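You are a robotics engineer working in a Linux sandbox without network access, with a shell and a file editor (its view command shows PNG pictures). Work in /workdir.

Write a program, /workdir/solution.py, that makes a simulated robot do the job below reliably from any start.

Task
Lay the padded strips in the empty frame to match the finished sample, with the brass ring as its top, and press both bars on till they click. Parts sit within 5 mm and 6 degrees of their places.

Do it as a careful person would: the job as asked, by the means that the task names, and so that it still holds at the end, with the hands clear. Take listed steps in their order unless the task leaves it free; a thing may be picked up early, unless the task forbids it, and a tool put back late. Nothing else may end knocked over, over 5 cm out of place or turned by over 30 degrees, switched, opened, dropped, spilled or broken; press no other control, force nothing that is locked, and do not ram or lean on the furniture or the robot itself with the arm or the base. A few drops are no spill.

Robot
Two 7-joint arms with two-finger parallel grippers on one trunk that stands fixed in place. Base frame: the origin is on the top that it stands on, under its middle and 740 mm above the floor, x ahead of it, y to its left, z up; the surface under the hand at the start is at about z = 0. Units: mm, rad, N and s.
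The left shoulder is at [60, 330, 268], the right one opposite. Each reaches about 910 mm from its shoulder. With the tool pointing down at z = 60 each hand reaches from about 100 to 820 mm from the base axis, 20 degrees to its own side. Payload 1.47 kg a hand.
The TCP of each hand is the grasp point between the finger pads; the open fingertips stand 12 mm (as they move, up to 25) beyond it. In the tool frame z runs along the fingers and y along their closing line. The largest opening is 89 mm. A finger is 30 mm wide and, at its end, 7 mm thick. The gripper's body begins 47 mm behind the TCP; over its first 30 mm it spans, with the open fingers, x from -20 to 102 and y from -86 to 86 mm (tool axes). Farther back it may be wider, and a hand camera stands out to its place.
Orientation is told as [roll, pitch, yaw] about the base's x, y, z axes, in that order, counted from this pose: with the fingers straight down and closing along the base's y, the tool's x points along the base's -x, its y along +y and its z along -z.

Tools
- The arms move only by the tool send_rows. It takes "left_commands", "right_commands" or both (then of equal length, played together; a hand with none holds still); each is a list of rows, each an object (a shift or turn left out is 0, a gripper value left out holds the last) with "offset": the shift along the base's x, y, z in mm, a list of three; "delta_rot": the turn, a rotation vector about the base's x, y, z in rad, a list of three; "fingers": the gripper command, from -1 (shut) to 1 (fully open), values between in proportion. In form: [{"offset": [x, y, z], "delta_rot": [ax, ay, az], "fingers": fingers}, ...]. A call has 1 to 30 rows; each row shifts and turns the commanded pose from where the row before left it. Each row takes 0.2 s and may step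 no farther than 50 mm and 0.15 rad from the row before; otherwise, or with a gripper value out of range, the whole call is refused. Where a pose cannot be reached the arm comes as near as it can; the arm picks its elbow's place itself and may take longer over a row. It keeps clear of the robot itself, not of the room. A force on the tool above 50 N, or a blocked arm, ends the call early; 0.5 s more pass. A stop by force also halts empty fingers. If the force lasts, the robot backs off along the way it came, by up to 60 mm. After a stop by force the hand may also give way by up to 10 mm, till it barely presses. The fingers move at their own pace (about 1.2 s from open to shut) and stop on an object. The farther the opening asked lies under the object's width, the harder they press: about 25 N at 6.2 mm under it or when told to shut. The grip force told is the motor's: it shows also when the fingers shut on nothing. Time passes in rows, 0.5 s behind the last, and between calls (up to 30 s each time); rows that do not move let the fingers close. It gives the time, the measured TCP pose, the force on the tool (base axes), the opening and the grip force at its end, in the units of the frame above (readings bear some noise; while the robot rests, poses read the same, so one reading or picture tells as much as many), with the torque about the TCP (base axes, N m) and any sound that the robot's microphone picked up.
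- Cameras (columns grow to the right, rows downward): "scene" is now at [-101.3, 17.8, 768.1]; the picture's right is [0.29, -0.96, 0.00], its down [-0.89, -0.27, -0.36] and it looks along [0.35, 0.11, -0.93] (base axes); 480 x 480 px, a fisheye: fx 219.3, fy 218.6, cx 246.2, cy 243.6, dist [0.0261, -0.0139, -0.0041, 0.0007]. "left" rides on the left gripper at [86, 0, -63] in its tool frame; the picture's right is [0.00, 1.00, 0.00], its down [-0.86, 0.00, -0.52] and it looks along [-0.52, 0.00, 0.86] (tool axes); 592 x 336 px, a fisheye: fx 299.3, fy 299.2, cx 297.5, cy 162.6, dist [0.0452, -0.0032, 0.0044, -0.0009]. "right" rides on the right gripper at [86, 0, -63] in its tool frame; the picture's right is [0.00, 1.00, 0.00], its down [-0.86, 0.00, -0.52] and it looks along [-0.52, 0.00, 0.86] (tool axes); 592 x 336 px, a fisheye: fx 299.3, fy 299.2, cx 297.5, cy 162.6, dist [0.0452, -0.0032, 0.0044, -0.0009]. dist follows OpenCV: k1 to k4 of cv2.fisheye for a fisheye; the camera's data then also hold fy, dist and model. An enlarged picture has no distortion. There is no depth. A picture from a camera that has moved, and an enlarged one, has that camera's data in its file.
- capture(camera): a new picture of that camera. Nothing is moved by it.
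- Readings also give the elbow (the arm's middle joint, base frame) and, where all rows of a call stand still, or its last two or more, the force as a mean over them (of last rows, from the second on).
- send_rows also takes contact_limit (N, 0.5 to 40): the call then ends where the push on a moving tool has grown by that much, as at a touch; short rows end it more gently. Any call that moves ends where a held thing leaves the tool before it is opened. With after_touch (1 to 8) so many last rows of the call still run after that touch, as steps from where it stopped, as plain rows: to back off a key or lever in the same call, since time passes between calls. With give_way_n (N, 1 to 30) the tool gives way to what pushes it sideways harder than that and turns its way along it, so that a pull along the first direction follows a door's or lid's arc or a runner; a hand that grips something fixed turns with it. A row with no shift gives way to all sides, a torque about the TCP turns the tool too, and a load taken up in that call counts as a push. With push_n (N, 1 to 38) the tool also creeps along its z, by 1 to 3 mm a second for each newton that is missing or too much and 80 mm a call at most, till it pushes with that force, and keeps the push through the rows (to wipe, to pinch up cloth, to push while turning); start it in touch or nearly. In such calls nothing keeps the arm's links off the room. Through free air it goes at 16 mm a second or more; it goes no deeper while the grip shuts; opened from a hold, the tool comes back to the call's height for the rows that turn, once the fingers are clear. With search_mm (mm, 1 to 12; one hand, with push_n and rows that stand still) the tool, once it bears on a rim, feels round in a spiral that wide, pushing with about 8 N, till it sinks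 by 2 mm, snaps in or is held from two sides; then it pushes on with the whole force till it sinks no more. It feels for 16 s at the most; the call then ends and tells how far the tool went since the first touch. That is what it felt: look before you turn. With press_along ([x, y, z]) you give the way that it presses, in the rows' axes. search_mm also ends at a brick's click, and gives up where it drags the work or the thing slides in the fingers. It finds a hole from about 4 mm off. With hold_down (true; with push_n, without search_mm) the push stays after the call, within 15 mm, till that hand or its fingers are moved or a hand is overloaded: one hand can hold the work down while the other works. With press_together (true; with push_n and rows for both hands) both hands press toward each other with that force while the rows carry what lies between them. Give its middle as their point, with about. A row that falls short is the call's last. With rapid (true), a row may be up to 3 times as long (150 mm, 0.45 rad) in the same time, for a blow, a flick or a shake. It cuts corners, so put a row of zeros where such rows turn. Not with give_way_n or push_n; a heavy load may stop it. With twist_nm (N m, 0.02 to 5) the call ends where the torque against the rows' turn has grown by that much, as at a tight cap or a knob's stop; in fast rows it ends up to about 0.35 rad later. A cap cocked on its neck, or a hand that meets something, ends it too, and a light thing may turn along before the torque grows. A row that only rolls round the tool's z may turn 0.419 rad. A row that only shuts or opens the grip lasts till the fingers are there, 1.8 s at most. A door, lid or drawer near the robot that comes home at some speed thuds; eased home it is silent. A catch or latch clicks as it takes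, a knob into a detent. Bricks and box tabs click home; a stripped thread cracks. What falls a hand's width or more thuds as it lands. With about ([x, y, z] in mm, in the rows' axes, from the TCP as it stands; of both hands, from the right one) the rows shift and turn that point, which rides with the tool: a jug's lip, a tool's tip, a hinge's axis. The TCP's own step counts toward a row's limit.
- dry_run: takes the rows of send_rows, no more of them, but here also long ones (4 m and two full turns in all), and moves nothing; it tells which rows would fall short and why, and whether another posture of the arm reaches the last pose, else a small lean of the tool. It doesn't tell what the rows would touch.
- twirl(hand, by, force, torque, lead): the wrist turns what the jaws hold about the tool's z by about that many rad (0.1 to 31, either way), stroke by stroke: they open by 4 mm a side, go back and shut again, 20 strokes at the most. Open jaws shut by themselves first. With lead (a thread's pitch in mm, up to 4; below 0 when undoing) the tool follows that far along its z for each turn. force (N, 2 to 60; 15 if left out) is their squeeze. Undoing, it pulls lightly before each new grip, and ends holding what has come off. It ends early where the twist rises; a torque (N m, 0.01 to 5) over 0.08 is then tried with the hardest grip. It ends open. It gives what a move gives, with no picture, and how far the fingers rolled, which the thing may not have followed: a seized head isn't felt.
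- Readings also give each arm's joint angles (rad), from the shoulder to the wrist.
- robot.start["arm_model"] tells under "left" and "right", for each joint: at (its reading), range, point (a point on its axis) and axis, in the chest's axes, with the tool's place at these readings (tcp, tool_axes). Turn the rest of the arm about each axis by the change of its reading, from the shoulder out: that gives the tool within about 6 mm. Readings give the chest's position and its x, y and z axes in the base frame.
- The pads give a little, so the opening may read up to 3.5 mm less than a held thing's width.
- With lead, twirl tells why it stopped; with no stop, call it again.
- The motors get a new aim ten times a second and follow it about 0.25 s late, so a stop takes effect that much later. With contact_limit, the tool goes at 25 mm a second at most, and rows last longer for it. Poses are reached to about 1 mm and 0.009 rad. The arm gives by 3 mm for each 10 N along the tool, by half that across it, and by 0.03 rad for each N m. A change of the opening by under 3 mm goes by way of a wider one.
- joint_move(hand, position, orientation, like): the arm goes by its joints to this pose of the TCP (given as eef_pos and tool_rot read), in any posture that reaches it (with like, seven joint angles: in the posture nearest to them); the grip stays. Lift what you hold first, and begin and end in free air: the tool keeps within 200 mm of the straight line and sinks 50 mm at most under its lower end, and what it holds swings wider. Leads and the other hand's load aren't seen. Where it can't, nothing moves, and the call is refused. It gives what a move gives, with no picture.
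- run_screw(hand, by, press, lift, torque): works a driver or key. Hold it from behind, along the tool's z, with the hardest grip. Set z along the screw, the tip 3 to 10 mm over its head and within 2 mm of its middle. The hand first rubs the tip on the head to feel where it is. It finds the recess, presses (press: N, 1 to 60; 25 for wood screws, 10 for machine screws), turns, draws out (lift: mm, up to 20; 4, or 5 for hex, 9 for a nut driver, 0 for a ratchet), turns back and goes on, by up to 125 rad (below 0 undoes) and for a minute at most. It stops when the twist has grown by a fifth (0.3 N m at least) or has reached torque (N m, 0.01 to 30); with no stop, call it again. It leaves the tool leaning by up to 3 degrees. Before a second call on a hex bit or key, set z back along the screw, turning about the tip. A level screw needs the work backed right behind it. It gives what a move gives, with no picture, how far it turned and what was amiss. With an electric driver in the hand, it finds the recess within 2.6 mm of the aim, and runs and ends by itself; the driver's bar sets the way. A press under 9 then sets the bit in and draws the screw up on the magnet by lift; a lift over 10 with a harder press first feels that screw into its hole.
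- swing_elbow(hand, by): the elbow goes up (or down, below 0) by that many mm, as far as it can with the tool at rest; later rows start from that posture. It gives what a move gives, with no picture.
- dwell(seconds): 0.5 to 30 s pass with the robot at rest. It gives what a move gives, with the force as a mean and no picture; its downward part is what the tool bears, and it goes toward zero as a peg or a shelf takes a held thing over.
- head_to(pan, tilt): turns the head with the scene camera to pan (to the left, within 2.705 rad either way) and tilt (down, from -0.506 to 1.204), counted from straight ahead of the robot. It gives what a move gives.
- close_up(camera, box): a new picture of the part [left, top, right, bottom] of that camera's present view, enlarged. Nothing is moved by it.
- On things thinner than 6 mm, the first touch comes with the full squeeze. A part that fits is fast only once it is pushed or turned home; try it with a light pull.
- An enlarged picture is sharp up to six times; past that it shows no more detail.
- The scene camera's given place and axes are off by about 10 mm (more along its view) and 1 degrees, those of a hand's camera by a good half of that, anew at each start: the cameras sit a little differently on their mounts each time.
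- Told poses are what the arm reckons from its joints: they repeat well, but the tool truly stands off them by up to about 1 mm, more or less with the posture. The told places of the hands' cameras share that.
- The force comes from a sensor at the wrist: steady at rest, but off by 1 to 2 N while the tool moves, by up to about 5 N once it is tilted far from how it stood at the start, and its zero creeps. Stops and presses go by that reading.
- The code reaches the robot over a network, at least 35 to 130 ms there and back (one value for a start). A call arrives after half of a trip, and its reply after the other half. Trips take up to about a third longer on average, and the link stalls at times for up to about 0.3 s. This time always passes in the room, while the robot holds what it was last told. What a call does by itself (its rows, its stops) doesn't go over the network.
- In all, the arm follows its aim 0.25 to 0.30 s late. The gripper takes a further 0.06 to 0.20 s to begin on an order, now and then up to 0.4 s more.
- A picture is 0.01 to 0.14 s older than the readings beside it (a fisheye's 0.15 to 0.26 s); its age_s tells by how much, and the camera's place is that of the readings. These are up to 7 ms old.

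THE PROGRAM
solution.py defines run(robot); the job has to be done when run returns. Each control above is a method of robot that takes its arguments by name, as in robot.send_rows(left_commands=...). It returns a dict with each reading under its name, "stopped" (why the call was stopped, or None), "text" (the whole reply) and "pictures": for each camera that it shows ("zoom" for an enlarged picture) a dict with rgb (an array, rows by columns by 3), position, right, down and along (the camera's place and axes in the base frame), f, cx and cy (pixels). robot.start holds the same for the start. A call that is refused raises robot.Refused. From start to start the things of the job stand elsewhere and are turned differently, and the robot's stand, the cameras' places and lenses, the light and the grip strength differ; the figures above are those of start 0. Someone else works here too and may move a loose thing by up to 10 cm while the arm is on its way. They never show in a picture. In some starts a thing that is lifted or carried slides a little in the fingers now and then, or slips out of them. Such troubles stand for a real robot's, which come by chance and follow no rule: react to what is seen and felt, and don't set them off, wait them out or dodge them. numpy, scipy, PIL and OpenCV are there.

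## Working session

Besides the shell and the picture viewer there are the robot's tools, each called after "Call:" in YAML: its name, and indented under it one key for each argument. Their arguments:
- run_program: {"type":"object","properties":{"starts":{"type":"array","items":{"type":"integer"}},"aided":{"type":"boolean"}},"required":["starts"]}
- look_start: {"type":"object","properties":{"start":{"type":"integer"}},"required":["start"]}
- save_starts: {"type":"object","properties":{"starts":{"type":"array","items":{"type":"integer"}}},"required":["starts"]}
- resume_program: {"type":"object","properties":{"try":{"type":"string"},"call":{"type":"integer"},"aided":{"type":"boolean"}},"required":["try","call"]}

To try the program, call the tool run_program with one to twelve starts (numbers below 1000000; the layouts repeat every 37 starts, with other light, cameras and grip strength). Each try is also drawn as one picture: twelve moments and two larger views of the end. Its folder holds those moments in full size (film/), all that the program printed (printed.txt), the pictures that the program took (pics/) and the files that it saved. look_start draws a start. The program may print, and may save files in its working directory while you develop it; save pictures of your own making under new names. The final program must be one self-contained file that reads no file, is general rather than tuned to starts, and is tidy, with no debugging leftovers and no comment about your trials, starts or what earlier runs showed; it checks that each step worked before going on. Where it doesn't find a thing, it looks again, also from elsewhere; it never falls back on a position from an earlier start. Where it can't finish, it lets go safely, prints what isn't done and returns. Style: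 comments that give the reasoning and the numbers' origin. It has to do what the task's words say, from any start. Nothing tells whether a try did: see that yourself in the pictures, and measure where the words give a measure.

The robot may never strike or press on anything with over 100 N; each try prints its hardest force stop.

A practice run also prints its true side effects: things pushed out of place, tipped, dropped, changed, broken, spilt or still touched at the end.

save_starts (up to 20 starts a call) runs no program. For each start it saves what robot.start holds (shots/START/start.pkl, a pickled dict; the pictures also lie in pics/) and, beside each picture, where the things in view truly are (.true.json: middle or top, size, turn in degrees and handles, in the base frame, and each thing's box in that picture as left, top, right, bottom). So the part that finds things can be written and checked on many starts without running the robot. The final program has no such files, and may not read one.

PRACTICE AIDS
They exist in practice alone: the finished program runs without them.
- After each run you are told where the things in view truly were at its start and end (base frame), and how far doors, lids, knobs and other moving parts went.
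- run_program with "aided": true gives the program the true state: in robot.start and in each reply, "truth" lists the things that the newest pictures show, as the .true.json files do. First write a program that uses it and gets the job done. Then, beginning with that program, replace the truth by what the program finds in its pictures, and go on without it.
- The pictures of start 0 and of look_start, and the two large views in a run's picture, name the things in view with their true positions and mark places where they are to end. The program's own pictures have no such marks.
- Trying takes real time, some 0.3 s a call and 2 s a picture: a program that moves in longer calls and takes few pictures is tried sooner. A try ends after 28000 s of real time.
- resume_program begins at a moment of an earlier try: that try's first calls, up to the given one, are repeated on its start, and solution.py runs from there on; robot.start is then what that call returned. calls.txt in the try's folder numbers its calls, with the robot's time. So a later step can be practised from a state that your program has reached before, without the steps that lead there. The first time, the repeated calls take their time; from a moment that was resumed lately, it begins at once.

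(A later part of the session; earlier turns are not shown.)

```bash
cd /workdir && ls && wc -l src/*.py && cat src/a_base.py
```

```text
__pycache__
build.sh
c.sh
cases.pkl
dev.py
e1.py
e2.py
e3.py
e4.py
e5.py
e6.py
e7.py
e8.py
e9.py
ed.py
fake.py
final.sh
geo.py
lg.sh
lib.py
mk.py
off.py
pics
pn.py
r1.py
r2.py
r3.py
res.sh
runs
sh.py
shots
solution.py
src
src_v1
start0
t1.py
t10.py
t11.py
t12.py
t13.py
t14.py
t15.py
t16.py
t17.py
t18.py
t19.py
t2.py
t20.py
t21.py
t22.py
t3.py
t4.py
t5.py
t6.py
t7.py
t8.py
t9.py
t_arm.py
t_chart.py
t_col.py
t_col2.py
t_frame.py
t_keys.py
t_mask.py
u1.py
u2.py
v
x1.py
xp.py
   176 src/a_base.py
   344 src/b_arm.py
   326 src/c_see.py
   276 src/d_chart.py
  1031 src/e_job.py
    12 src/f_run.py
    86 src/z_debug.py
  2251 total
"""Lays a log-cabin patchwork of padded strips in a frame and presses its two bars on.

Units are mm, rad, N and s; places are in the robot's base frame unless a name says otherwise.

The frame has about a millimetre of play, while the arm stops up to a millimetre off its aim.
So no strip is aimed straight into its slot: each is held by its top edge, lowered a little
off its place, slid against what already lies there, and only then let go.
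"""
import copy
import itertools
from dataclasses import dataclass

import cv2
import numpy as np
from scipy.ndimage import gaussian_filter
from scipy.optimize import linear_sum_assignment, minimize
from scipy.sparse.csgraph import dijkstra
from scipy.spatial.transform import Rotation
from scipy.stats import theilslopes

X, Y, Z = np.eye(3)
HANDS = ("left", "right")

# The tool's axes with the fingers straight down and no turn, as the task defines them.
DOWN = np.diag([-1.0, 1.0, -1.0])


class Trouble(Exception):
    """A step didn't work; the caller looks again and tries another way."""


class Refusal(Trouble):
    """The robot refused a call, so nothing has moved."""


class Cornered(Trouble):
    """No hand can grip the part where it lies."""


# A picture that shows next to nothing can also leave a fit without anything to go by.
FAILURES = (Trouble, ValueError, IndexError, cv2.error)


# ---------------------------------------------------------------------------- geometry

def turn(axis, angle):
    """The rotation matrix about a unit axis."""
    return cv2.Rodrigues(np.asarray(axis, float) * angle)[0]


def rotvec(R):
    return Rotation.from_matrix(R).as_rotvec()


def unit(v):
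    return v / np.linalg.norm(v, axis=-1, keepdims=True)


def wrap(angle):
    return (angle + np.pi) % (2 * np.pi) - np.pi


class Pose:
    """A place p and axes R (as columns)."""

    def __init__(self, p=(0, 0, 0), R=None):
        self.p = np.array(p, float)
        self.R = np.eye(3) if R is None else np.array(R, float)

    @staticmethod
    def flat(x, y, z, yaw):
        return Pose((x, y, z), turn(Z, yaw))

    def __matmul__(self, other):
        return Pose(self(other.p), self.R @ other.R)

    def __call__(self, points):
        return np.asarray(points, float) @ self.R.T + self.p

    def inv(self):
        return Pose(-self.R.T @ self.p, self.R.T)

    def shifted(self, by):
        return Pose(self.p + by, self.R)

    def nudged(self, six):
        """Shifted along and turned about its own axes."""
        return self @ Pose(six[:3], turn(six[3:], 1.0))

    @property
    def yaw(self):
        return np.arctan2(self.R[1, 0], self.R[0, 0])


def box_points(low, high, count=2):
    """A grid through a box; with count 2, its corners."""
    return np.array(list(itertools.product(*np.linspace(low, high, count).T)))


# Directions all round, which stand for a ball's surface.
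BALL = unit(box_points((-1, -1, -1), (1, 1, 1), 4))
# The same for the eighth of a ball that rounds a corner.
ROUNDING = unit(np.vstack([np.eye(3), [(1, 1, 1)], *itertools.permutations((0.87, 0.5, 0))]))


def box_distance(points, low, high):
    """Signed distance of points from a box that lies along their axes."""
    d = np.maximum(np.subtract(low, points), np.subtract(points, high))
    return np.linalg.norm(np.maximum(d, 0), axis=-1) + np.minimum(d.max(-1), 0)


def solve(residuals, x, spread, rounds=3, noise=0.5):
    """Gauss-Newton from x that heeds little what lies far out (Cauchy weights).

    Each unknown is believed to lie within its spread of zero. Errors along an edge go
    together, so all the points count only as much as 40 independent ones would.
    """
    x, spread = np.array(x, float), np.asarray(spread, float)
    for _ in range(rounds):
        r = residuals(x)
        J = np.stack([(residuals(x + step) - r) / 1e-3 for step in np.diag(spread * 1e-3)], 1)
        scale = max(noise, np.median(np.abs(r))) * 2
        w = 40 / len(r) / noise ** 2 / (1 + (r / scale) ** 2)
        x -= spread * np.linalg.solve(J.T * w @ J + np.eye(len(x)), J.T * w @ r + x / spread)
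    return x


# ---------------------------------------------------------------------------- the parts

# Sizes measured on the parts; heights count from the table.
WIDE, HIGH, SQUARE = 20.0, 18.0, 32.0   # a strip's width and height; the middle patch's side
PLATE, INSET = 1.5, 2.0                 # its backing's thickness, and how far that stands back
FLOOR, RAIL, TRAY = 6.0, 14.0, 8.0      # the frame's felt, the top of its rails, a tray's top
INNER, OUTER = 96.6, 112.4              # half the frame's width inside and outside its rails
RING = 126.0                            # from the frame's middle to the ring's
PEG_ALONG, PEG_ACROSS = 82.0, 104.5     # the four pegs, on the ring's rail and the one opposite
PEG = 8.0                               # how far they stand up from the rails
BAR = (225.0, 26.0, 18.0)               # a bar's length, its cap's width, its height
STEM, CAP = 14.4, 6.0                   # the width of a bar's stem and its cap's thickness
CLUTTER = 36.0                          # nothing loose on the table stands higher


class Part:
    """A strip or a bar. Its own x runs along it, its z toward its padded face or cap."""

    def __init__(self, colour, size, slot):
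        self.colour, self.size, self.slot = colour, np.array(size, float), slot
        self.half = self.size / 2
        self.is_bar = colour == "brown"
        self.pose = None       # where it was last seen
        self.done = False
        self.mirages = []      # places where a closer look showed something else or nothing
        self.failed = []       # grasps that the arm didn't get into
        self.misfits = 0       # how often it didn't go into its place
        self.doubts = 0        # how often a look at it wasn't believed; each makes the next milder
        self.misgrips = 0      # how often in a row the fingers found another width than they should
        self.fell = False      # it may lie any way up
        self.not_up = None     # the axis that a grip showed isn't the upright one
        # Each is a rounded body on a plain foot: the cap on the stem, the pad on the backing.
        x, y, z = self.half
        if self.is_bar:
            self.waist, radius, foot = z - CAP, 1.5, (x - 1, STEM / 2)
        else:
            self.waist, radius, foot = PLATE - z, 3.0, (x - INSET, y - INSET)
        self.foot = box_points((-foot[0], -foot[1], -z), (*foot, self.waist))
        core = box_points((radius - x, radius - y, self.waist + radius), self.half - radius)
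        signs = box_points((-1, -1, -1), (1, 1, 1))
        self.body = (core[:, None] + radius * signs[:, None] * ROUNDING).reshape(-1, 3)

    def __str__(self):
        return "a bar" if self.is_bar else f"the {self.colour} piece of {self.size[0]:.0f} mm"

    def resting(self, x, y, R, ground):
        """Its pose with the axes R when it rests on the ground."""
        return Pose((x, y, ground + self.half @ np.abs(R[2])), R)
```

```bash
cd /workdir && cat src/c_see.py
```

```text
# ---------------------------------------------------------------------------- seeing

# Colours as log(R/G), log(B/G) and log G, less those of the table's wood in the same picture:
# that takes out each camera's cast and exposure. Measured on the parts' upper faces.
CLOTHS = {"red": (0.78, 0.30, -0.77), "orange": (0.61, -0.03, -0.41), "pink": (0.21, 0.36, -0.12),
          "yellow": (-0.02, -0.56, 0.10), "green": (-0.60, -0.13, -0.19),
          "teal": (-0.78, 0.29, -0.24), "blue": (-0.40, 0.71, -0.41),
          "cream": (-0.12, 0.13, 0.23), "white": (-0.19, 0.29, 0.36)}
PALETTE = {**CLOTHS, "brown": (0.08, 0.07, -0.49), "wood": (0, 0, 0), "tray": (-0.22, 0.30, -0.45)}
BACKING = (-0.12, 0.20, 0.0)
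# The two pale cloths are hardly told from the backing but by their checks, this many mm apart.
CHECKS = {"white": 5.05, "cream": 6.1}
GREY = np.array(CLOTHS["white"][:2])


def colour_cost(colour, known, shade=0.35):
    """How unlike a known colour each pixel is, as minus a log likelihood.

    Shade and glare wash a colour out toward grey and change its brightness, but keep its hue,
    so the hue is held to most strictly.
    """
    strength = np.linalg.norm(known[:2] - GREY)
    u = (known[:2] - GREY) / strength if strength > 0.1 else unit(-GREY)
    a, b = colour[..., 0] - known[0], colour[..., 1] - known[1]
    along, across = 0.04 + 0.2 * strength, 0.025 + 0.05 * strength
    return (((a * u[0] + b * u[1]) / along) ** 2 + ((a * u[1] - b * u[0]) / across) ** 2
            + ((colour[..., 2] - known[2]) / shade) ** 2) / 2 + np.log(along * across)


def classify(colour):
    """For each name in the palette, how likely each pixel is to show that colour."""
    cost = np.stack([colour_cost(colour, known) for known in PALETTE.values()]).astype(np.float32)
    odds = np.exp(cost.min(0) - cost)
    return dict(zip(PALETTE, odds / odds.sum(0)))


def sample(image, uv):
    uv = uv.astype(np.float32)
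    grid = uv if uv.ndim == 3 else uv[None]
    out = cv2.remap(image, grid[..., 0], grid[..., 1], cv2.INTER_LINEAR,
                    borderMode=cv2.BORDER_REPLICATE)
    return out if uv.ndim == 3 else out[0]


class View:
    """A picture with its camera; mount corrects where the camera is told to be."""

    def __init__(self, picture, mount=np.zeros(6)):
        self.rgb = picture["rgb"].astype(np.float32)
        axes = np.stack([picture[k] for k in ("right", "down", "along")], 1)
        self.told = Pose(picture["position"], Rotation.from_matrix(axes).as_matrix())
        self.pose = self.told.nudged(mount)
        self.f = np.array([picture["f"], picture.get("fy", picture["f"])])
        self.centre = np.array([picture["cx"], picture["cy"]])
        self.dist = picture.get("dist")
        self.clear = np.ones(self.rgb.shape[:2], np.float32)
        self.clear[[0, 1, -2, -1]] = self.clear[:, [0, 1, -2, -1]] = 0
        # The added 6 keeps the grain of dark pixels from swamping their ratios.
        log = np.log(cv2.GaussianBlur(self.rgb, (0, 0), 0.8) + 6)
        colour = np.stack([log[..., 0] - log[..., 1], log[..., 2] - log[..., 1], log[..., 1]], -1)
        self.colour = colour - self.wood(colour[::3, ::3].reshape(-1, 3))

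    @staticmethod
    def wood(pixels):
        """The wood is the commonest bright colour whose blue lacks 1.5 times what its red gains."""
        a, b, light = pixels.T
        near = (b < -0.15) & (b > -0.55) & (np.abs(a + 0.65 * b) < 0.08) & (light > 4.4)
        wood = np.array([0.2, -0.3, 4.9], np.float32)
        for _ in range(3):
            if near.sum() > 100:
                wood = np.median(pixels[near], 0)
            near = (np.hypot(a - wood[0], b - wood[1]) < 0.07) & (light > 4.4)
        return wood

    def project(self, points, pose=None):
        pose = pose or self.pose
        q = (points - pose.p) @ pose.R
        if self.dist is None:
            return self.centre + self.f * q[..., :2] / np.maximum(q[..., 2:], 1)
        r = np.hypot(q[..., 0], q[..., 1]) + 1e-9
        angle = np.arctan2(r, q[..., 2])
        bent = angle * np.polyval([*self.dist[::-1], 1], angle ** 2)
        return self.centre + self.f * q[..., :2] * (bent / r)[..., None]

    def shows(self, uv):
        return sample(self.clear, uv) > 0.9

    def pixels_per_mm(self, point):
        return self.f[0] / np.linalg.norm(point - self.pose.p)

    def block(self, points):
        """Leaves out what a convex body with these points hides."""
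        points = points[unit(points - self.pose.p) @ self.pose.R[:, 2] > 0.15]
        if len(points) > 2:
            cv2.fillConvexPoly(self.clear, cv2.convexHull(self.project(points).astype(np.int32)), 0)

    def block_box(self, pose, low, high):
        self.block(pose(box_points(low, high, 5)))

    def block_balls(self, centres, radii):
        for centre, radius in zip(centres, radii):
            # The balls right at the camera stand for its own mount, which it doesn't see.
            if np.linalg.norm(centre - self.pose.p) > radius + 60:
                self.block(centre + radius * BALL)

    def edges(self, like, uv, normal, reach):
        """Along each normal, the point within reach pixels where like falls from 1 to 0.

        Gives these points and how clear each fall is. The colours say which edge it is; the
        picture's own slope there says where it is, to a part of a pixel.
        """
        t = np.arange(-np.ceil(reach) - 5, np.ceil(reach) + 5.01, 0.5)
        line = uv[:, None] + t[None, :, None] * normal[:, None]
        aside = (normal[:, ::-1] * (1, -1))[:, None]
        total = np.cumsum(np.mean([sample(like, line + k * aside) for k in (-1.5, 0, 1.5)], 0), 1)
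        rgb = np.mean([sample(self.rgb, line + k * aside) for k in (-1.5, 0, 1.5)], 0)
        i = np.arange(10, len(t) - 10)
        fall = (total[:, i - 1] - total[:, i - 9] - total[:, i + 8] + total[:, i]) / 8
        best = (fall * (1 - 0.3 * (t[i] / reach) ** 2)).argmax(1)
        rows = np.arange(len(uv))
        around = rgb[rows[:, None], i[best][:, None] + np.arange(-5, 6)]
        slope = np.linalg.norm(around[:, 2:] - around[:, :-2], axis=-1)
        slope = np.maximum(slope - 0.5 * slope.max(1, keepdims=True), 0) + 1e-6
        found = t[i[best]] + 0.5 * slope @ np.arange(-4, 5) / slope.sum(1)
        return uv + found[:, None] * normal, fall[rows, best]


class Edges:
    """Points on a body's edges, matched with where one view shows those edges."""

    def __init__(self, view, like, pose, points, along, inward, reach):
        uv = view.project(pose(points))
        normal = unit(view.project(pose(points + 0.1 * along)) - uv)[:, ::-1] * (1, -1)
        inside = view.project(pose(points + 0.1 * inward)) - uv
        normal *= -np.sign((inside * normal).sum(1))[:, None]
        shown = view.shows(uv - 3 * normal) & view.shows(uv + 3 * normal)
        self.view, self.tried = view, points[shown]
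        found, clear = view.edges(like, uv, normal, reach)
        good = shown & (clear > 0.3)
        self.points, self.found, self.normal = points[good], found[good], normal[good]

    def misses(self, pose, camera=None, stretch=1.0):
        uv = self.view.project(pose(self.points * (stretch, 1, 1)), camera)
        return ((uv - self.found) * self.normal).sum(1)

    def support(self, pose, camera=None, stretch=1.0):
        """The share of the edges in view that were found about where the body has them."""
        allowed = max(1.5, 0.8 * self.view.pixels_per_mm(pose.p))
        close = np.exp(-(self.misses(pose, camera, stretch) / allowed) ** 2)
        return close.sum() / max(len(self.tried), 6)


def backing_stands_out(part, eye):
    return eye[2] < part.waist and not part.is_bar and part.colour not in CHECKS


def silhouette(part, eye):
    """The edges that bound a part's coloured faces as seen from eye, in its own axes.

    Gives points on them, their directions, directions into the colour, and the whole outline.
    """
    vertices = np.vstack([part.body, part.foot]) if part.is_bar else part.body
    rays = vertices - eye
    w = unit(-eye)
    u = unit(np.cross(w, np.eye(3)[np.abs(w).argmin()]))
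    flat = np.stack([rays @ u, rays @ np.cross(w, u)], 1) / np.maximum(rays @ w, 1)[:, None]
    order = cv2.convexHull(flat.astype(np.float32) * 1e3, returnPoints=False).ravel()
    hull, in_body = vertices[order], order < len(part.body)
    # A line from a bar's cap to its stem only spans the step between them.
    sides = [(a, b, -(a + b)) for a, b, real in
             zip(hull, np.roll(hull, 1, 0), in_body == np.roll(in_body, 1)) if real]
    if backing_stands_out(part, eye):
        # The grey backing is in view: the colour ends at its near edges, not at the pad's far ones.
        sides = [s for s in sides if max(s[0][2], s[1][2]) > part.waist + 3.1]
        x, y, z = part.foot[-1]
        for s in (1, -1):
            if s * eye[0] > x or not sides:
                sides.append((np.array([s * x, -y, z]), np.array([s * x, y, z]), s * X + Z))
            if s * eye[1] > y:
                sides.append((np.array([-x, s * y, z]), np.array([x, s * y, z]), s * Y + Z))
    rows = []
    for a, b, inward in sides:
        # Ends are short but alone tell the place along the part, so they are sampled closer.
        length = np.linalg.norm(b - a)
        count = int(min(length / 2, 6 + length / 8) + 0.4)
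        rows += [(a + (b - a) * (k + 0.5) / count, (b - a) / length, unit(inward))
                 for k in range(count)]
    outline = np.concatenate([np.linspace(a, b, 6) for a, b in zip(hull, np.roll(hull, -1, 0))])
    return (*np.reshape(rows or [(X, Y, Z)], (-1, 3, 3)).transpose(1, 0, 2), outline)


def own_colours(view, part, pose):
    """How much each pixel looks like the inside of the part's outline rather than its surround."""
    eye = pose.inv()(view.pose.p)
    inside = np.zeros(view.clear.shape, np.uint8)
    cv2.fillPoly(inside, [view.project(pose(silhouette(part, eye)[3])).round().astype(np.int32)], 1)
    if backing_stands_out(part, eye):
        backing = box_points(part.foot[0], part.foot[-1], 5)
        cv2.fillConvexPoly(inside, cv2.convexHull(view.project(pose(backing)).astype(np.int32)), 0)
    band = max(5.0, 9 * view.pixels_per_mm(pose.p))
    away = cv2.distanceTransform(1 - inside, cv2.DIST_L2, 3)
    near = away < 2 * band + 8
    bins = np.clip((view.colour[near] + (1.2, 1.2, 2.4)) / (0.04, 0.04, 0.15), 0, (63, 63, 23))
    bins = np.ravel_multi_index(bins.astype(int).T, (64, 64, 24))

    def share(mask):
        count = np.bincount(bins[(mask & (view.clear > 0))[near]], minlength=64 * 64 * 24)
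        return gaussian_filter(count.reshape(64, 64, 24) / np.float32(count.sum() + 1), 0.7,
                               truncate=3).ravel()[bins]

    own, other = share(cv2.erode(inside, np.ones((3, 3))) > 0), share((away > 1.5) & (away < band))
    like = np.zeros(inside.shape, np.float32)
    like[near] = own / (own + other + 2e-5)
    return like


def checked(view, part, pose, side):
    """How surely the padded face (side 1) or the backing (-1) shows the pale cloth's checks."""
    along = np.arange(4 - part.half[0], part.half[0] - 4)
    grid = np.stack(np.broadcast_arrays(along[:, None], np.arange(-4, 5), side * part.half[2]), -1)
    uv = view.project(pose(grid))
    light = sample(view.colour, uv)[..., 2].mean(1)
    light = (light - gaussian_filter(light, 3)) * view.shows(uv).all(1)
    periods = np.arange(3, 12, 0.04)
    waves = np.abs(np.exp(2j * np.pi * along / periods[:, None]) @ light)
    peak = waves[np.abs(periods / CHECKS[part.colour] - 1) < 0.04].max()
    # Checks stand 4 to 10 times over the other periods; the backing's grain stays under 3.
    return np.clip((peak / (np.median(waves) + 1e-6) - 2.5) / 1.5, 0, 1)


def faces_agree(view, part, pose):
    """The share of what the view shows of the part that looks as those faces should."""
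    eye = pose.inv()(view.pose.p)
    grid = box_points(3 - part.half, part.half - 3, 5)
    agree = total = 1e-3
    for axis, side in itertools.product(range(3), (1, -1)):
        points = grid[grid[:, axis] == grid[0, axis]]
        points[:, axis] = side * part.half[axis]
        facing = side * unit(eye - points)[:, axis]
        uv = view.project(pose(points))
        weight = view.shows(uv) * (facing > 0.2) * facing / part.size[axis]
        if not weight.any():
            continue
        # Brightness says little here, as sides lie in shade and the hand casts its own.
        own, backing, wood = (colour_cost(sample(view.colour, uv), known, shade=3.0)
                              for known in (PALETTE[part.colour], BACKING, PALETTE["wood"]))
        if part.is_bar:
            right, weight = own < np.minimum(backing, wood) + 1, weight * (axis == 2)
        elif part.colour in CHECKS:
            right = 1.0 * (np.minimum(own, backing) < wood + 1)
            if axis == 2 and facing.mean() > 0.35:
                right *= 0.75 + 0.25 * side * (2 * checked(view, part, pose, side) - 1)
        elif (axis, side) == (2, -1):
            right = backing < own
        else:
            right = own < np.minimum(backing, wood) + 1
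        agree, total = agree + weight @ right, total + weight.sum()
    return agree / total


@dataclass
class Fit:
    pose: Pose
    length: float = 0.0
    outline: float = 0.0    # the share of its outline that the views bear out
    faces: float = 0.0      # the share of its faces that look right
    ends: tuple = (0, 0)    # for each end, the share that is found; -1 where no view shows it

    @property
    def score(self):
        return self.outline * self.faces


def fit_part(views, part, guess, spread, reaches=(8, 4, 2), stretch=1e-4):
    """Fits the part's outline to the views, looking within each of reaches (mm) in turn.

    spread tells how far it may shift along and turn about its own axes from guess, and
    stretch by what share its length may differ.
    """
    def match(view, pose, reach):
        points, along, inward, _ = silhouette(part, pose.inv()(view.pose.p))
        pixels = max(2.0, reach * view.pixels_per_mm(pose.p))
        return Edges(view, own_colours(view, part, pose), pose, points, along, inward, pixels)

    x = np.zeros(7)
    for reach in reaches:
        matches = [match(view, guess.nudged(x[:6]), reach) for view in views]
        if sum(len(m.points) for m in matches) < 10:
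            return Fit(guess)
        x = solve(lambda y: np.concatenate([m.misses(guess.nudged(y[:6]), stretch=1 + y[6])
                                            for m in matches]), x, (*spread, stretch))
    pose = guess.nudged(x[:6])
    shares = [(m.support(pose, None, 1 + x[6]), faces_agree(m.view, part, pose)) for m in matches]
    # End faces lie in shade, so they are found less exactly; 4 mm still tells parts apart.
    matches, ends = [match(view, pose, 4) for view in views], []
    for side in (1, -1):
        counts = [[(side * points[:, 0] > part.half[0] - 3.2).sum() for points in (m.points, m.tried)]
                  for m in matches]
        ends.append(max([found / tried for found, tried in counts if tried >= 5], default=-1))
    return Fit(pose, part.size[0] * (1 + x[6]), *np.mean(shares, 0), ends)


def levelled(views, part, fit, grounds):
    """The fit held to lying flat at one of these heights, where it nearly says so already.

    An outline tells little about how a part is rolled, and the pads don't quite square it.
    A bar's is the less sure, as its stem can't be told from the shadow under its cap.
    """
    pose = fit.pose
    up = np.abs(pose.R[2]).argmax()
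    normal = pose.R[:, up] * np.sign(pose.R[2, up])
    roll, height = (0.32, 6) if part.is_bar else (0.22, 3)
    # With one end on a tray it would rise by the tray's height or more over its length.
    rise = 0 if up == 0 else abs(pose.R[2, 0]) * part.size[0]
    if normal[2] < np.cos(roll) or rise > 0.55 * TRAY:
        return fit
    R, upward = Rotation.align_vectors([Z], [normal])[0].as_matrix() @ pose.R, np.arange(3) == up
    spread = (*np.where(upward, 0.2, 3), *np.where(upward, 0.05, 0.002))
    best = (0.7 * fit.score, fit)
    for guess in (part.resting(*pose.p[:2], R, ground) for ground in grounds):
        if abs(guess.p[2] - pose.p[2]) < height:
            flat = fit_part(views, part, guess, spread, (2.5, 1.5))
            flat.pose.p[2] = guess.p[2]
            best = max(best, (flat.score, flat), key=lambda b: b[0])
    return best[1]
```

```bash
cd /workdir && sed -n 1,480p src/e_job.py
```

```text
# ---------------------------------------------------------------------------- the job

DEPTH = 5.5       # how far the tips reach down a strip's sides; it drops that far when let go
ASIDE = 3.5       # how far off its place a strip is lowered: more than all errors together
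OVERRUN = 0.4     # how far past its place it is slid, which closes up the ones before it
TIPPED = 1.0      # a strip on its side falls onto its backing from atan(9 / 10) = 0.73 rad on
HOVER = 112.0     # from this height the hand's camera sees all four rails
SNAP = 1.5        # how far a bar sinks as it clicks, felt with the fingertips
DIP = 8.0         # in a tight gap, how much lower one end is held than the middle
STEPS = 24        # allowed for one part; it needs two, and two more each time it is put down
TOP = FLOOR + HIGH


@dataclass
class Grasp:
    arm: Arm
    part: Part
    tool: Pose
    held: Pose      # the part in the tool's axes
    width: float
    direct: bool    # held like this, the part can go straight to its place
    slid: bool = False    # it may hang lower or more aslant than held says
    tries: int = 0        # how often it has set out for its place in this hold


def upright(pose):
    return pose.R[2, 2] > 0.75


def load_of(part, held):
    """A held part as balls in the tool's axes."""
    radius = part.half[2] + 2
    ends = held([(radius - 2 - part.half[0], 0, 0), (part.half[0] + 2 - radius, 0, 0)])
    return chain(*ends, radius)


def kind(part):
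    """White and cream pass into each other with the light; their lengths tell them apart."""
    return "white" if part.colour in CHECKS else part.colour


def near_any(point, places):
    return any(np.linalg.norm((point - place)[:2]) < 28 for place in places)


def lifted(tool, by):
    """Drawn back along the fingers."""
    return tool.shifted(-by * tool.R[:, 2])


class Job:
    def __init__(self, robot):
        self.robot, self.readings, self.furniture = robot, dict(robot.start), []
        self.arms = [Arm(robot, hand, self.readings, self.furniture) for hand in HANDS]
        self.arms[0].other, self.arms[1].other = self.arms[::-1]
        self.scene_mount = np.zeros(6)
        self.frame = self.sample = self.lay = self.chart = self.holding = None
        self.parts, self.ready = [], False

    # ------------------------------------------------------------------------ finding things

    def scene(self, box=None):
        if box is None:
            return View(self.robot.capture(camera="scene")["pictures"]["scene"], self.scene_mount)
        reply = self.robot.close_up(camera="scene", box=[int(np.clip(v, 0, 480)) for v in box])
        return View(reply["pictures"]["zoom"], self.scene_mount)

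    def block_sample(self, view):
        view.block_box(self.sample, (-130, -150, -50), (130, 150, 20))

    def read_the_sample(self):
        """Looks up the pattern, enlarged so that its seams show."""
        for pan in (0.0, 0.3, -0.3):
            # At this tilt the picture's middle rows hold the whole table and the easel.
            self.robot.head_to(pan=pan, tilt=1.1)
            self.robot.dwell(seconds=0.5)
            u, v = find_sample(self.scene())
            found = read_sample(self.scene((u - 45, v - 45, u + 45, v + 45)))
            if found:
                break
        else:
            raise Trouble("the sample can't be made out")
        if pan:
            self.robot.head_to(pan=0.0, tilt=1.1)
            self.robot.dwell(seconds=0.5)
        self.sample, self.lay, colours = found
        self.parts = []
        for n, x, y, length, along_x in cabin():
            along = self.lay @ (X if along_x else Y)
            slot = Pose(self.lay @ (x, y, FLOOR + HIGH / 2), np.array([along, np.cross(Z, along), Z]).T)
            self.parts.append(Part(colours[n], (length, WIDE if n else SQUARE, HIGH), slot))
        for side in (1, -1):
            self.parts.append(Part("brown", BAR, Pose((0, side * PEG_ACROSS, RAIL + BAR[2] / 2))))

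    def survey(self):
        """Charts the table from the scene camera, with both arms out of the way."""
        for arm in self.arms:
            arm.park()
        views = [self.scene(box) for box in ((50, 135, 260, 345), (146, 120, 346, 320),
                                             (232, 135, 442, 345))]
        body = np.vstack([POLE] + [arm.body() for arm in self.arms])
        for view in views:
            view.block_balls(body[:, :3], body[:, 3] + 8)
            self.block_sample(view)
        self.chart = Chart(views, (-40, -1020), (820, 1020))
        # The easel: the leaning sample with all behind it, and the ledge that it stands on.
        foot = Pose.flat(*self.sample.p[:2], 0, np.arctan2(*self.sample.R[1::-1, 0]))
        self.furniture[:] = self.chart.find_walls() + [
            (self.sample, (-118, -125, -200), (118, 145, 8)), (foot, (-105, -75, 0), (105, 150, 35))]

    def calibrate(self, arm):
        """Finds the hand camera's true place, and with it the frame's; then feels for the felt."""
        for _ in range(3):
            bearing = np.arctan2(*(self.frame.p - arm.shoulder)[1::-1])
            views, turns = [], (0.5, 1.7, 2.9, 4.1, 5.5)
            for k, psi in enumerate(turns):
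                z = (215, 150)[k % 2]
                # The camera's axis leans 0.55 rad back toward the tool from 86 mm beside it.
                poses = [Pose.flat(*self.frame.p[:2], z, bearing + psi + more)
                         @ Pose(X * (86 - 0.42 * (z + 50)), DOWN) for more in (0, 0.25, -0.25)]
                poses = [p.shifted(-back * turn(Z, bearing) @ X) for back in (0, 50, 100) for p in poses]
                good = np.flatnonzero(arm.feasible(poses, arm.opening)[1] > 10)
                if len(good):
                    arm.travel(poses[good[0]])
                    views.append(arm.look())
                    if len(views) == 1:
                        self.spot_frame(views[0])
            found = len(views) >= 3 and fit_mount(views, self.frame)
            if found:
                arm.mount, self.frame = found
                break
            self.survey()
            self.spot_frame(self.chart)
        else:
            raise Trouble(f"the {arm.hand} hand's views of the frame don't agree")
        R = turn(Z, -0.3) @ straight_down(arm.pose)
        poses = [Pose(self.frame.p + (FLOOR + fingertip(0)) * Z + back * turn(Z, bearing) @ X, R)
                 for back in (0, -60, 60)]
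        good = np.flatnonzero(arm.feasible(poses, 0)[1] > 5)
        if len(good):
            touch = poses[good[0]]
            arm.travel(lifted(touch, 70))
            arm.move(lifted(touch, 10), opening=0)
            arm.grip(0)
            if not arm.feel(lifted(touch, -4), 2.5, step=1.5):
                arm.tip_error = np.clip(arm.pose.p[2] - touch.p[2], -2.5, 2.5)
            arm.move(lifted(touch, 90), opening=34)

    def spot_frame(self, source):
        """Finds the frame roughly in a chart or a view, wherever it lies there."""
        if isinstance(source, View):
            self.block_sample(source)
            source = Chart([source], self.frame.p[:2] - 260, self.frame.p[:2] + 260)
        found = source.find_frame()
        if found is None:
            return False
        frame, ring_seen = found
        if not ring_seen:
            if self.frame is None:
                return False
            quarters = np.round(wrap(self.frame.yaw - frame.yaw) / (np.pi / 2))
            frame = slid(frame, (0, 0, quarters * np.pi / 2))
        self.frame = frame
        return True

    def check_frame(self, arm, view):
        """Measures the frame anew: sliding strips in shifts it, and someone may have moved it."""
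        covered = [np.sign(p.slot.p[1]) for p in self.parts if p.is_bar and p.done]
        found = fit_frame(view, self.frame, covered)
        if found is None:
            poses = [arm.pose.shifted((0, 0, up)) for up in (120, 70)]
            for pose, gap in zip(poses, arm.feasible(poses, arm.opening)[1]):
                if gap > 5:
                    arm.move(pose)
                    self.spot_frame(arm.look())
                    break
            return False
        self.frame = found
        return True

    def blobs(self, chart, colour):
        """The chart's patches of a colour that may be loose parts."""
        # The robot's white feet and what lies behind them could pass for pale cloth.
        allowed = chart.points[..., 0] > 0
        for arm in self.arms:
            allowed &= np.linalg.norm((chart.points - arm.shoulder)[..., :2], axis=-1) > 70
        for pose, low, high in self.furniture:
            allowed &= box_distance(pose.inv()(chart.points), low, high) > 5
        if colour == "brown":
            allowed &= (~chart.within(self.frame, np.array([OUTER, OUTER]), 9)
                        | chart.within(self.frame, np.array([INNER, INNER]), -12))
        if colour == "yellow":
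            allowed &= ~chart.within(self.frame @ Pose(Y * RING), np.array([17, 17]))
        for part in self.parts:
            if part.done and kind(part) == colour:
                allowed &= ~chart.within(self.frame @ part.slot, part.half, 7)
        # A strip that fell may show its grey backing.
        turned_over = colour not in ("white", "brown") and any(
            part.fell and not part.done and kind(part) == colour for part in self.parts)
        return chart.blobs(colour, allowed) + (self.blobs(chart, "white") if turned_over else [])

    def assign(self, chart, parts):
        """Gives these parts the chart's patches that suit their lengths and are no other's."""
        for colour in {kind(part) for part in parts}:
            wanted = [part for part in parts if kind(part) == colour]
            others = [p for p in self.parts if kind(p) == colour and p.pose and p not in wanted]
            blobs = [b for b in self.blobs(chart, colour)
                     if not near_any(b.pose.p, [p.pose.p for p in others if not p.done])]
            # The further columns stand for not being seen: a misfit of 30 mm is as likely.
            cost = np.hstack([np.full((len(wanted), len(blobs)), 99.0), np.full((len(wanted),) * 2, 30.0)])
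            for (i, part), (j, blob) in itertools.product(enumerate(wanted), enumerate(blobs)):
                short = part.size[0] - blob.length
                if not near_any(blob.pose.p, part.mirages):
                    cost[i, j] = 12 + short / 10 if blob.cut and short > 12 else abs(short)
            for i, j in zip(*linear_sum_assignment(cost)):
                if j < len(blobs):
                    wanted[i].pose = Pose(blobs[j].pose.p * (1, 1, 0) + 13 * Z, blobs[j].pose.R)

    def resurvey(self):
        """Finds all loose parts anew; those out of the scene camera's sight keep their places."""
        self.survey()
        loose = [p for p in self.parts if not p.done and (
            p.pose is None or self.chart.seen[self.chart.within(Pose(p.pose.p), p.half)].all())]
        for part in loose:
            part.pose = None
        self.assign(self.chart, loose)

    def search(self, part):
        """Looks with the hands where the scene camera can't, then over all the rest."""
        unseen = np.where(self.chart.seen, 0.02, 1.0) * (self.chart.points[..., 0] > 20)
        for pose, low, high in self.furniture:
            unseen *= box_distance(pose.inv()(self.chart.points), low, high) > 0
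        body = np.vstack([POLE[:2]] + [arm.column[:1] - (0, 0, 30, 0) for arm in self.arms])
        unseen *= ball_gaps(np.dstack([self.chart.points, 0 * unseen])[:, :, None], body) > 25
        unseen *= self.chart.within(Pose(self.frame.p * Y), np.array([900, 700]))
        for _ in range(14):
            worth = cv2.GaussianBlur(unseen, (0, 0), 80 / Chart.CELL)
            target = self.chart.points.reshape(-1, 3)[worth.argmax()]
            unseen[self.chart.within(Pose(target), np.array([40, 40]))] = 0
            try:
                view = self.look_at(target)
            except Trouble:
                continue
            self.block_sample(view)
            missing = [p for p in self.parts if not p.done and p.pose is None]
            self.assign(Chart([view], target[:2] - 280, target[:2] + 280), missing)
            if part.pose:
                return
            near = self.chart.within(Pose(target), np.array([120, 120]), 100)
            unseen[near & view.shows(view.project(self.chart.points))] = 0
        part.mirages.clear()
        raise Trouble(f"{part} is nowhere to be seen")

    def look_at(self, target):
        """A wide view of a place from whichever hand gets there soonest."""
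        poses = [Pose.flat(*target[:2], 250, yaw) @ Pose(X * back, DOWN)
                 for back in (-40, -110, -170) for yaw in np.arange(0, 2 * np.pi, np.pi / 6)]
        ways = []
        for arm in self.arms:
            q, gaps = arm.feasible(poses, arm.opening)
            ways += [(np.abs(q[i] - arm.q).max() / 4 + i // 12, arm.hand, i, arm)
                     for i in np.flatnonzero(gaps > 15)]
        if not ways:
            raise Trouble(f"no hand can look at {target.round()}")
        *_, i, arm = min(ways)
        arm.travel(poses[i])
        return arm.look()

    @staticmethod
    def fit_lying(views, part, pose, spread, **options):
        """The best fit among the ways that a part can lie at the flat pose."""
        # With each way goes how readily it is believed: most parts lie upright.
        ways = [(1.0, np.eye(3)), (0.92, turn(X, np.pi / 2)), (0.92, turn(X, -np.pi / 2)),
                (0.75, turn(X, np.pi))]
        if part.size[0] < 60:
            ways += [(0.8, turn(Y, np.pi / 2)), (0.8, turn(Y, -np.pi / 2))]
        if part.size[0] < 40:
            # So short a piece shows its direction poorly.
            ways = [(belief, turn(Z, k * np.pi / 4) @ R) for belief, R in ways for k in range(4)]
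        best = (-1, None)
        for belief, R in ways:
            belief *= 0.5 if np.abs(R[2]).argmax() == part.not_up else 1
            if best[0] < 0.85 * belief:
                guess = part.resting(*pose.p[:2], turn(Z, pose.yaw) @ R, pose.p[2] - HIGH / 2)
                fit = fit_part(views, part, guess, spread, **options)
                best = max(best, (belief * fit.score, fit), key=lambda b: b[0])
        return best[1]

    def in_frame(self, point):
        return np.abs(self.frame.inv()(point)[:2]).max() < OUTER + 10

    def guesses(self, part, view):
        """Flat poses where the view may show the part, for each of its patches of that colour."""
        around, eye = part.pose.p[:2], view.pose.p
        if self.in_frame(part.pose.p):
            # A bar that lies on a rail makes no patch of its own.
            yield [Pose.flat(*part.pose.p, part.pose.yaw)]
        for blob in self.blobs(Chart([view], around - 240, around + 240), kind(part)):
            short, fell_in = part.size[0] - blob.length, self.in_frame(blob.pose.p)
            if (short < -60 or (short > 45 and not (blob.cut or fell_in))
                    or near_any(blob.pose.p, part.mirages)):
                continue
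            # Where only a piece of it shows, that may be either of its ends.
            shifts = (0, short / 2, -short / 2) if short > 12 else (0,)
            # Its middle is half-way up a tray's step, or else it fell on the strips in the frame.
            yield [Pose(eye + (blob.pose(X * shift) - eye) * (eye[2] - z - 3) / (eye[2] - Chart.HEIGHT)
                        - 3 * Z, blob.pose.R) for z in (13, 33)[:1 + fell_in] for shift in shifts]

    def locate(self, part, view):
        """Finds the part in a hand's view near where it was last seen, telling it by its length."""
        self.block_sample(view)
        found = []
        # Parts bear out 0.7 of their outline or more, chance patches mostly under 0.6.
        need = max(0.45, 0.65 - 0.05 * (part.doubts + len(part.mirages)))
        for guesses in self.guesses(part, view):
            for guess in guesses:
                fit = self.fit_lying([view], part, guess, (8, 4, 1.5, 0.04, 0.04, 0.2), stretch=0.1)
                note("locate", part, fit.pose, length=fit.length, o=fit.outline, e=np.array(fit.ends), f=fit.faces)
                # An end out of view counts for less than one that is found, but doesn't refute.
                sure = fit.score * min(0.6 if end < 0 else end for end in fit.ends)
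                if sure > 0.25 and fit.outline > need and abs(fit.length - part.size[0]) < 10:
                    found.append((sure - np.linalg.norm((fit.pose.p - part.pose.p)[:2]) / 1000, fit.pose))
                    if sure > 0.6:
                        break
        if found:
            part.pose = max(found, key=lambda f: f[0])[1]
        return bool(found)

    # ------------------------------------------------------------------------ taking and moving

    def slot_tools(self, part, held):
        """The tool's poses with the part in its place, either way round."""
        return [self.frame @ part.slot @ Pose(R=turn(Z, a)) @ held.inv() for a in (0, np.pi)]

    def overlooks(self, tool):
        """Poses turned like tool whose camera stands just inside the frame's nearest rail."""
        R = straight_down(tool)
        middle = self.frame.p + 32 * R[:, 0] + HOVER * Z
        toward = (tool.p - middle) * (1, 1, 0)
        return [Pose(middle + share * toward, R) for share in (0, 0.4, 0.8)]

    def way_in(self, arm, part, held):
        """A pose to look at the frame from and the pose that lays the part, or None."""
        ways = []
        for tool in self.slot_tools(part, held):
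            # The same hand must reach where it presses the part afterward.
            presses = [Pose(tool.p + tool.R[:, 0] * (held.p[0] + along), tool.R)
                       for along in (0, PEG_ALONG, -PEG_ALONG)[:3 if part.is_bar else 1]]
            poses = self.overlooks(tool) + [tool, lifted(tool, 40)] + presses
            q, gaps = arm.feasible(poses, part.size[1] + 8, NO_LOAD)
            for i in range(3):
                if min(gaps[3:].min(), gaps[i] - 5) > 0:
                    cost = np.abs(q[i] - arm.q).max() + i + max(0, 25 - gaps[3]) / 10
                    ways.append((cost, poses[i], tool))
        return min(ways, key=lambda way: way[0])[1:] if ways else None

    def best_grasp(self, part, pose=None):
        """The best way to take the part as it lies, from above and across its narrow way."""
        pose = pose or part.pose
        up = np.abs(pose.R[2]).argmax()
        # A part that isn't upright is taken by its face and backing, so that it can be tipped.
        holds = [(pose, 1 if up == 2 else 2)]
        if up == 2 and part.size[0] == part.size[1]:
            holds.append((pose @ Pose.flat(0, 0, 0, np.pi / 2), 1))
        elif up == 2 and part.size[0] < 75:
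            holds.append((pose, 0))
        # A bar's hard cap must lie wholly between the pads.
        options, depth = [], CAP + 2 if part.is_bar else DEPTH
        for (pose, closing), flip in itertools.product(holds, (1, -1)):
            z, y = pose.R[:, up] * np.sign(pose.R[2, up]), flip * pose.R[:, closing]
            top = Pose(pose.p + z * part.half[up], np.array([np.cross(y, z), y, z]).T)
            half, width = part.half[3 - up - closing], part.size[closing]
            # The camera sees 68 mm along a held part on its own side; the end must show.
            best = min(0, 68 - half)
            offsets = {best, *(s * max(0, half - 14) for s in (-1, -0.6, -0.3, 0.3, 0.6, 1))}
            for offset, lean in itertools.product(offsets, (0, 0.3, -0.3, 0.6, -0.6, 0.85, -0.85)):
                tool = lifted(top @ Pose((offset, 0, -depth), turn(Y, lean) @ DOWN), fingertip(width))
                plain = (lean == 0 and closing == 1 and upright(pose)
                         and -0.3 * half <= offset - best <= (half < 50) * 0.3 * half)
                options.append((tool, tool.inv() @ pose, width, plain,
                                abs(offset - best) / 15 + abs(lean) * 10 + 2 * (closing == 0)))
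        near = [(p.pose, -p.half, p.half) for p in self.parts if p.pose and p is not part]
        hands = [hand_balls(o[2] + 12) for o in options]
        balls = np.array([np.column_stack([o[0](hand[:, :3]), hand[:, 3]])
                          for o, hand in zip(options, hands)])
        crowding = np.maximum(0, 4 - box_gaps(balls, near)) * 2
        crowding += 100 * ((balls[..., 2] - balls[..., 3]).min(1) < 2)
        tools, ranked = [o[0] for o in options], []
        for arm in self.arms:
            q, gaps = arm.feasible(tools + [lifted(t, 45) for t in tools], options[0][2] + 12, NO_LOAD)
            gaps = gaps.reshape(2, -1).min(0)
            for i in np.flatnonzero(gaps > 0):
                failed = sum(g.arm is arm and np.linalg.norm(g.tool.p - tools[i].p) < 15
                             and np.trace(g.tool.R.T @ tools[i].R) > 2.96 for g in part.failed)
                cost = (options[i][4] + crowding[i] + 20 * failed + np.abs(q[i] - arm.q).max()
                        + np.interp(gaps[i], (0, 3, 20), (20, 4, 0)) + 2 * (arm.pose.p[2] > 800))
                ranked.append((cost, arm, *options[i][:4]))
        # Putting it down to take it anew is worth a cost of 25.
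        best = (80, None)
        for cost, arm, tool, held, width, plain in sorted(ranked, key=lambda r: r[0]):
            if cost >= best[0]:
                break
            direct = plain and self.way_in(arm, part, held) is not None
            if cost + 25 * (not direct) < best[0]:
                best = (cost + 25 * (not direct),
                        Grasp(arm, part, lifted(tool, arm.tip_error), held.shifted(Z * arm.tip_error),
                              width, direct))
        if best[1] is None:
            raise Cornered(f"no hand can get at {part}")
        return best[1]

    def side_view(self, grasp, opposite=None):
        """A view from above and beside the grasp, which with the one from above gives the height."""
        arm = grasp.arm
        middle = Pose(grasp.tool(grasp.held.p) * (1, 1, 0), straight_down(grasp.tool))
        sides = (1, -1) if opposite is None else [-np.sign(middle.inv()(opposite.pose.p)[1])] * 2
        poses = [middle @ Pose((x, s * y, -z)) for z in (140, 220) for x, y in
                 ((10, 105), (10, 75), (60, 90), (-40, 90), (0, 40), (70, 0), (-30, 0)) for s in sides]
        q, gaps = arm.feasible(poses, arm.opening)
        cost = np.arange(len(poses)) // 2 + np.abs(q - arm.q)[:, :6].max(1) + 100 * (gaps < 10)
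        if cost.min() > 100:
            return self.look_at(middle.p)
        arm.travel(poses[cost.argmin()])
        return arm.look()

    def find(self, part):
        """Looks ever more widely until a hand's view shows the part; gives that view."""
        for _ in range(5):
            if part.pose is None:
                self.search(part)
            for wide in (False, True):
                try:
                    view = (self.look_at(part.pose.p) if wide
                            else self.side_view(self.best_grasp(part)))
                except Trouble as why:
                    print(why)
                    continue
                if self.locate(part, view):
                    return view
            part.mirages.append(part.pose.p)
            part.pose = None
            self.resurvey()
        raise Trouble(f"{part} isn't where it seemed to be")

    def measure(self, part):
        """Finds just how the part lies, and tells whether both its ends were seen."""
        views = [self.find(part)]
        grasp = self.best_grasp(part)
        self.approach(grasp, part)
        views.append(grasp.arm.look())
        spread = (6, 4, 5, 0.15, 0.12, 0.1)
        grounds = (FLOOR, RAIL, TOP) if self.in_frame(part.pose.p) else (0, TRAY)
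        while True:
            fit = levelled(views, part, fit_part(views, part, part.pose, spread, (5, 3, 1.5)), grounds)
            if fit.score < 0.75 or not upright(fit.pose) or part.not_up is not None:
                along = part.pose.R[:, 0] if abs(part.pose.R[2, 0]) < 0.7 else part.pose.R[:, 1]
                flat = Pose.flat(*fit.pose.p, np.arctan2(along[1], along[0]))
                fit = self.fit_lying(views, part, flat, spread, reaches=(6, 4, 2.5, 1.5))
                fit = levelled(views, part, fit, grounds)
            note("fit", part, fit.pose, o=fit.outline, e=np.array(fit.ends), f=fit.faces, truth=true_of(part, fit.pose))
            dump("fit", views, part, part.pose)
            if fit.score < 0.45:
                part.doubts += 1
                if part.doubts % 2 == 0:
                    part.mirages.append(part.pose.p)
                raise Trouble(f"the views of {part} don't agree")
            part.pose = fit.pose
            if len(views) > 2 or (upright(fit.pose) and min(fit.ends) > 0.5):
                break
            # A look from the other side shows a hidden end, and which side is the backing.
            views.append(self.side_view(self.best_grasp(part), opposite=views[0]))
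        if any(0 <= end < 0.4 for end in fit.ends):
            part.mirages.append(part.pose.p)
            raise Trouble(f"what was taken for {part} has another length")
        return min(fit.ends) > 0

    def take(self, part):
        """Grips the part and lifts it clear, unless it lies close enough to its place to be pushed."""
```

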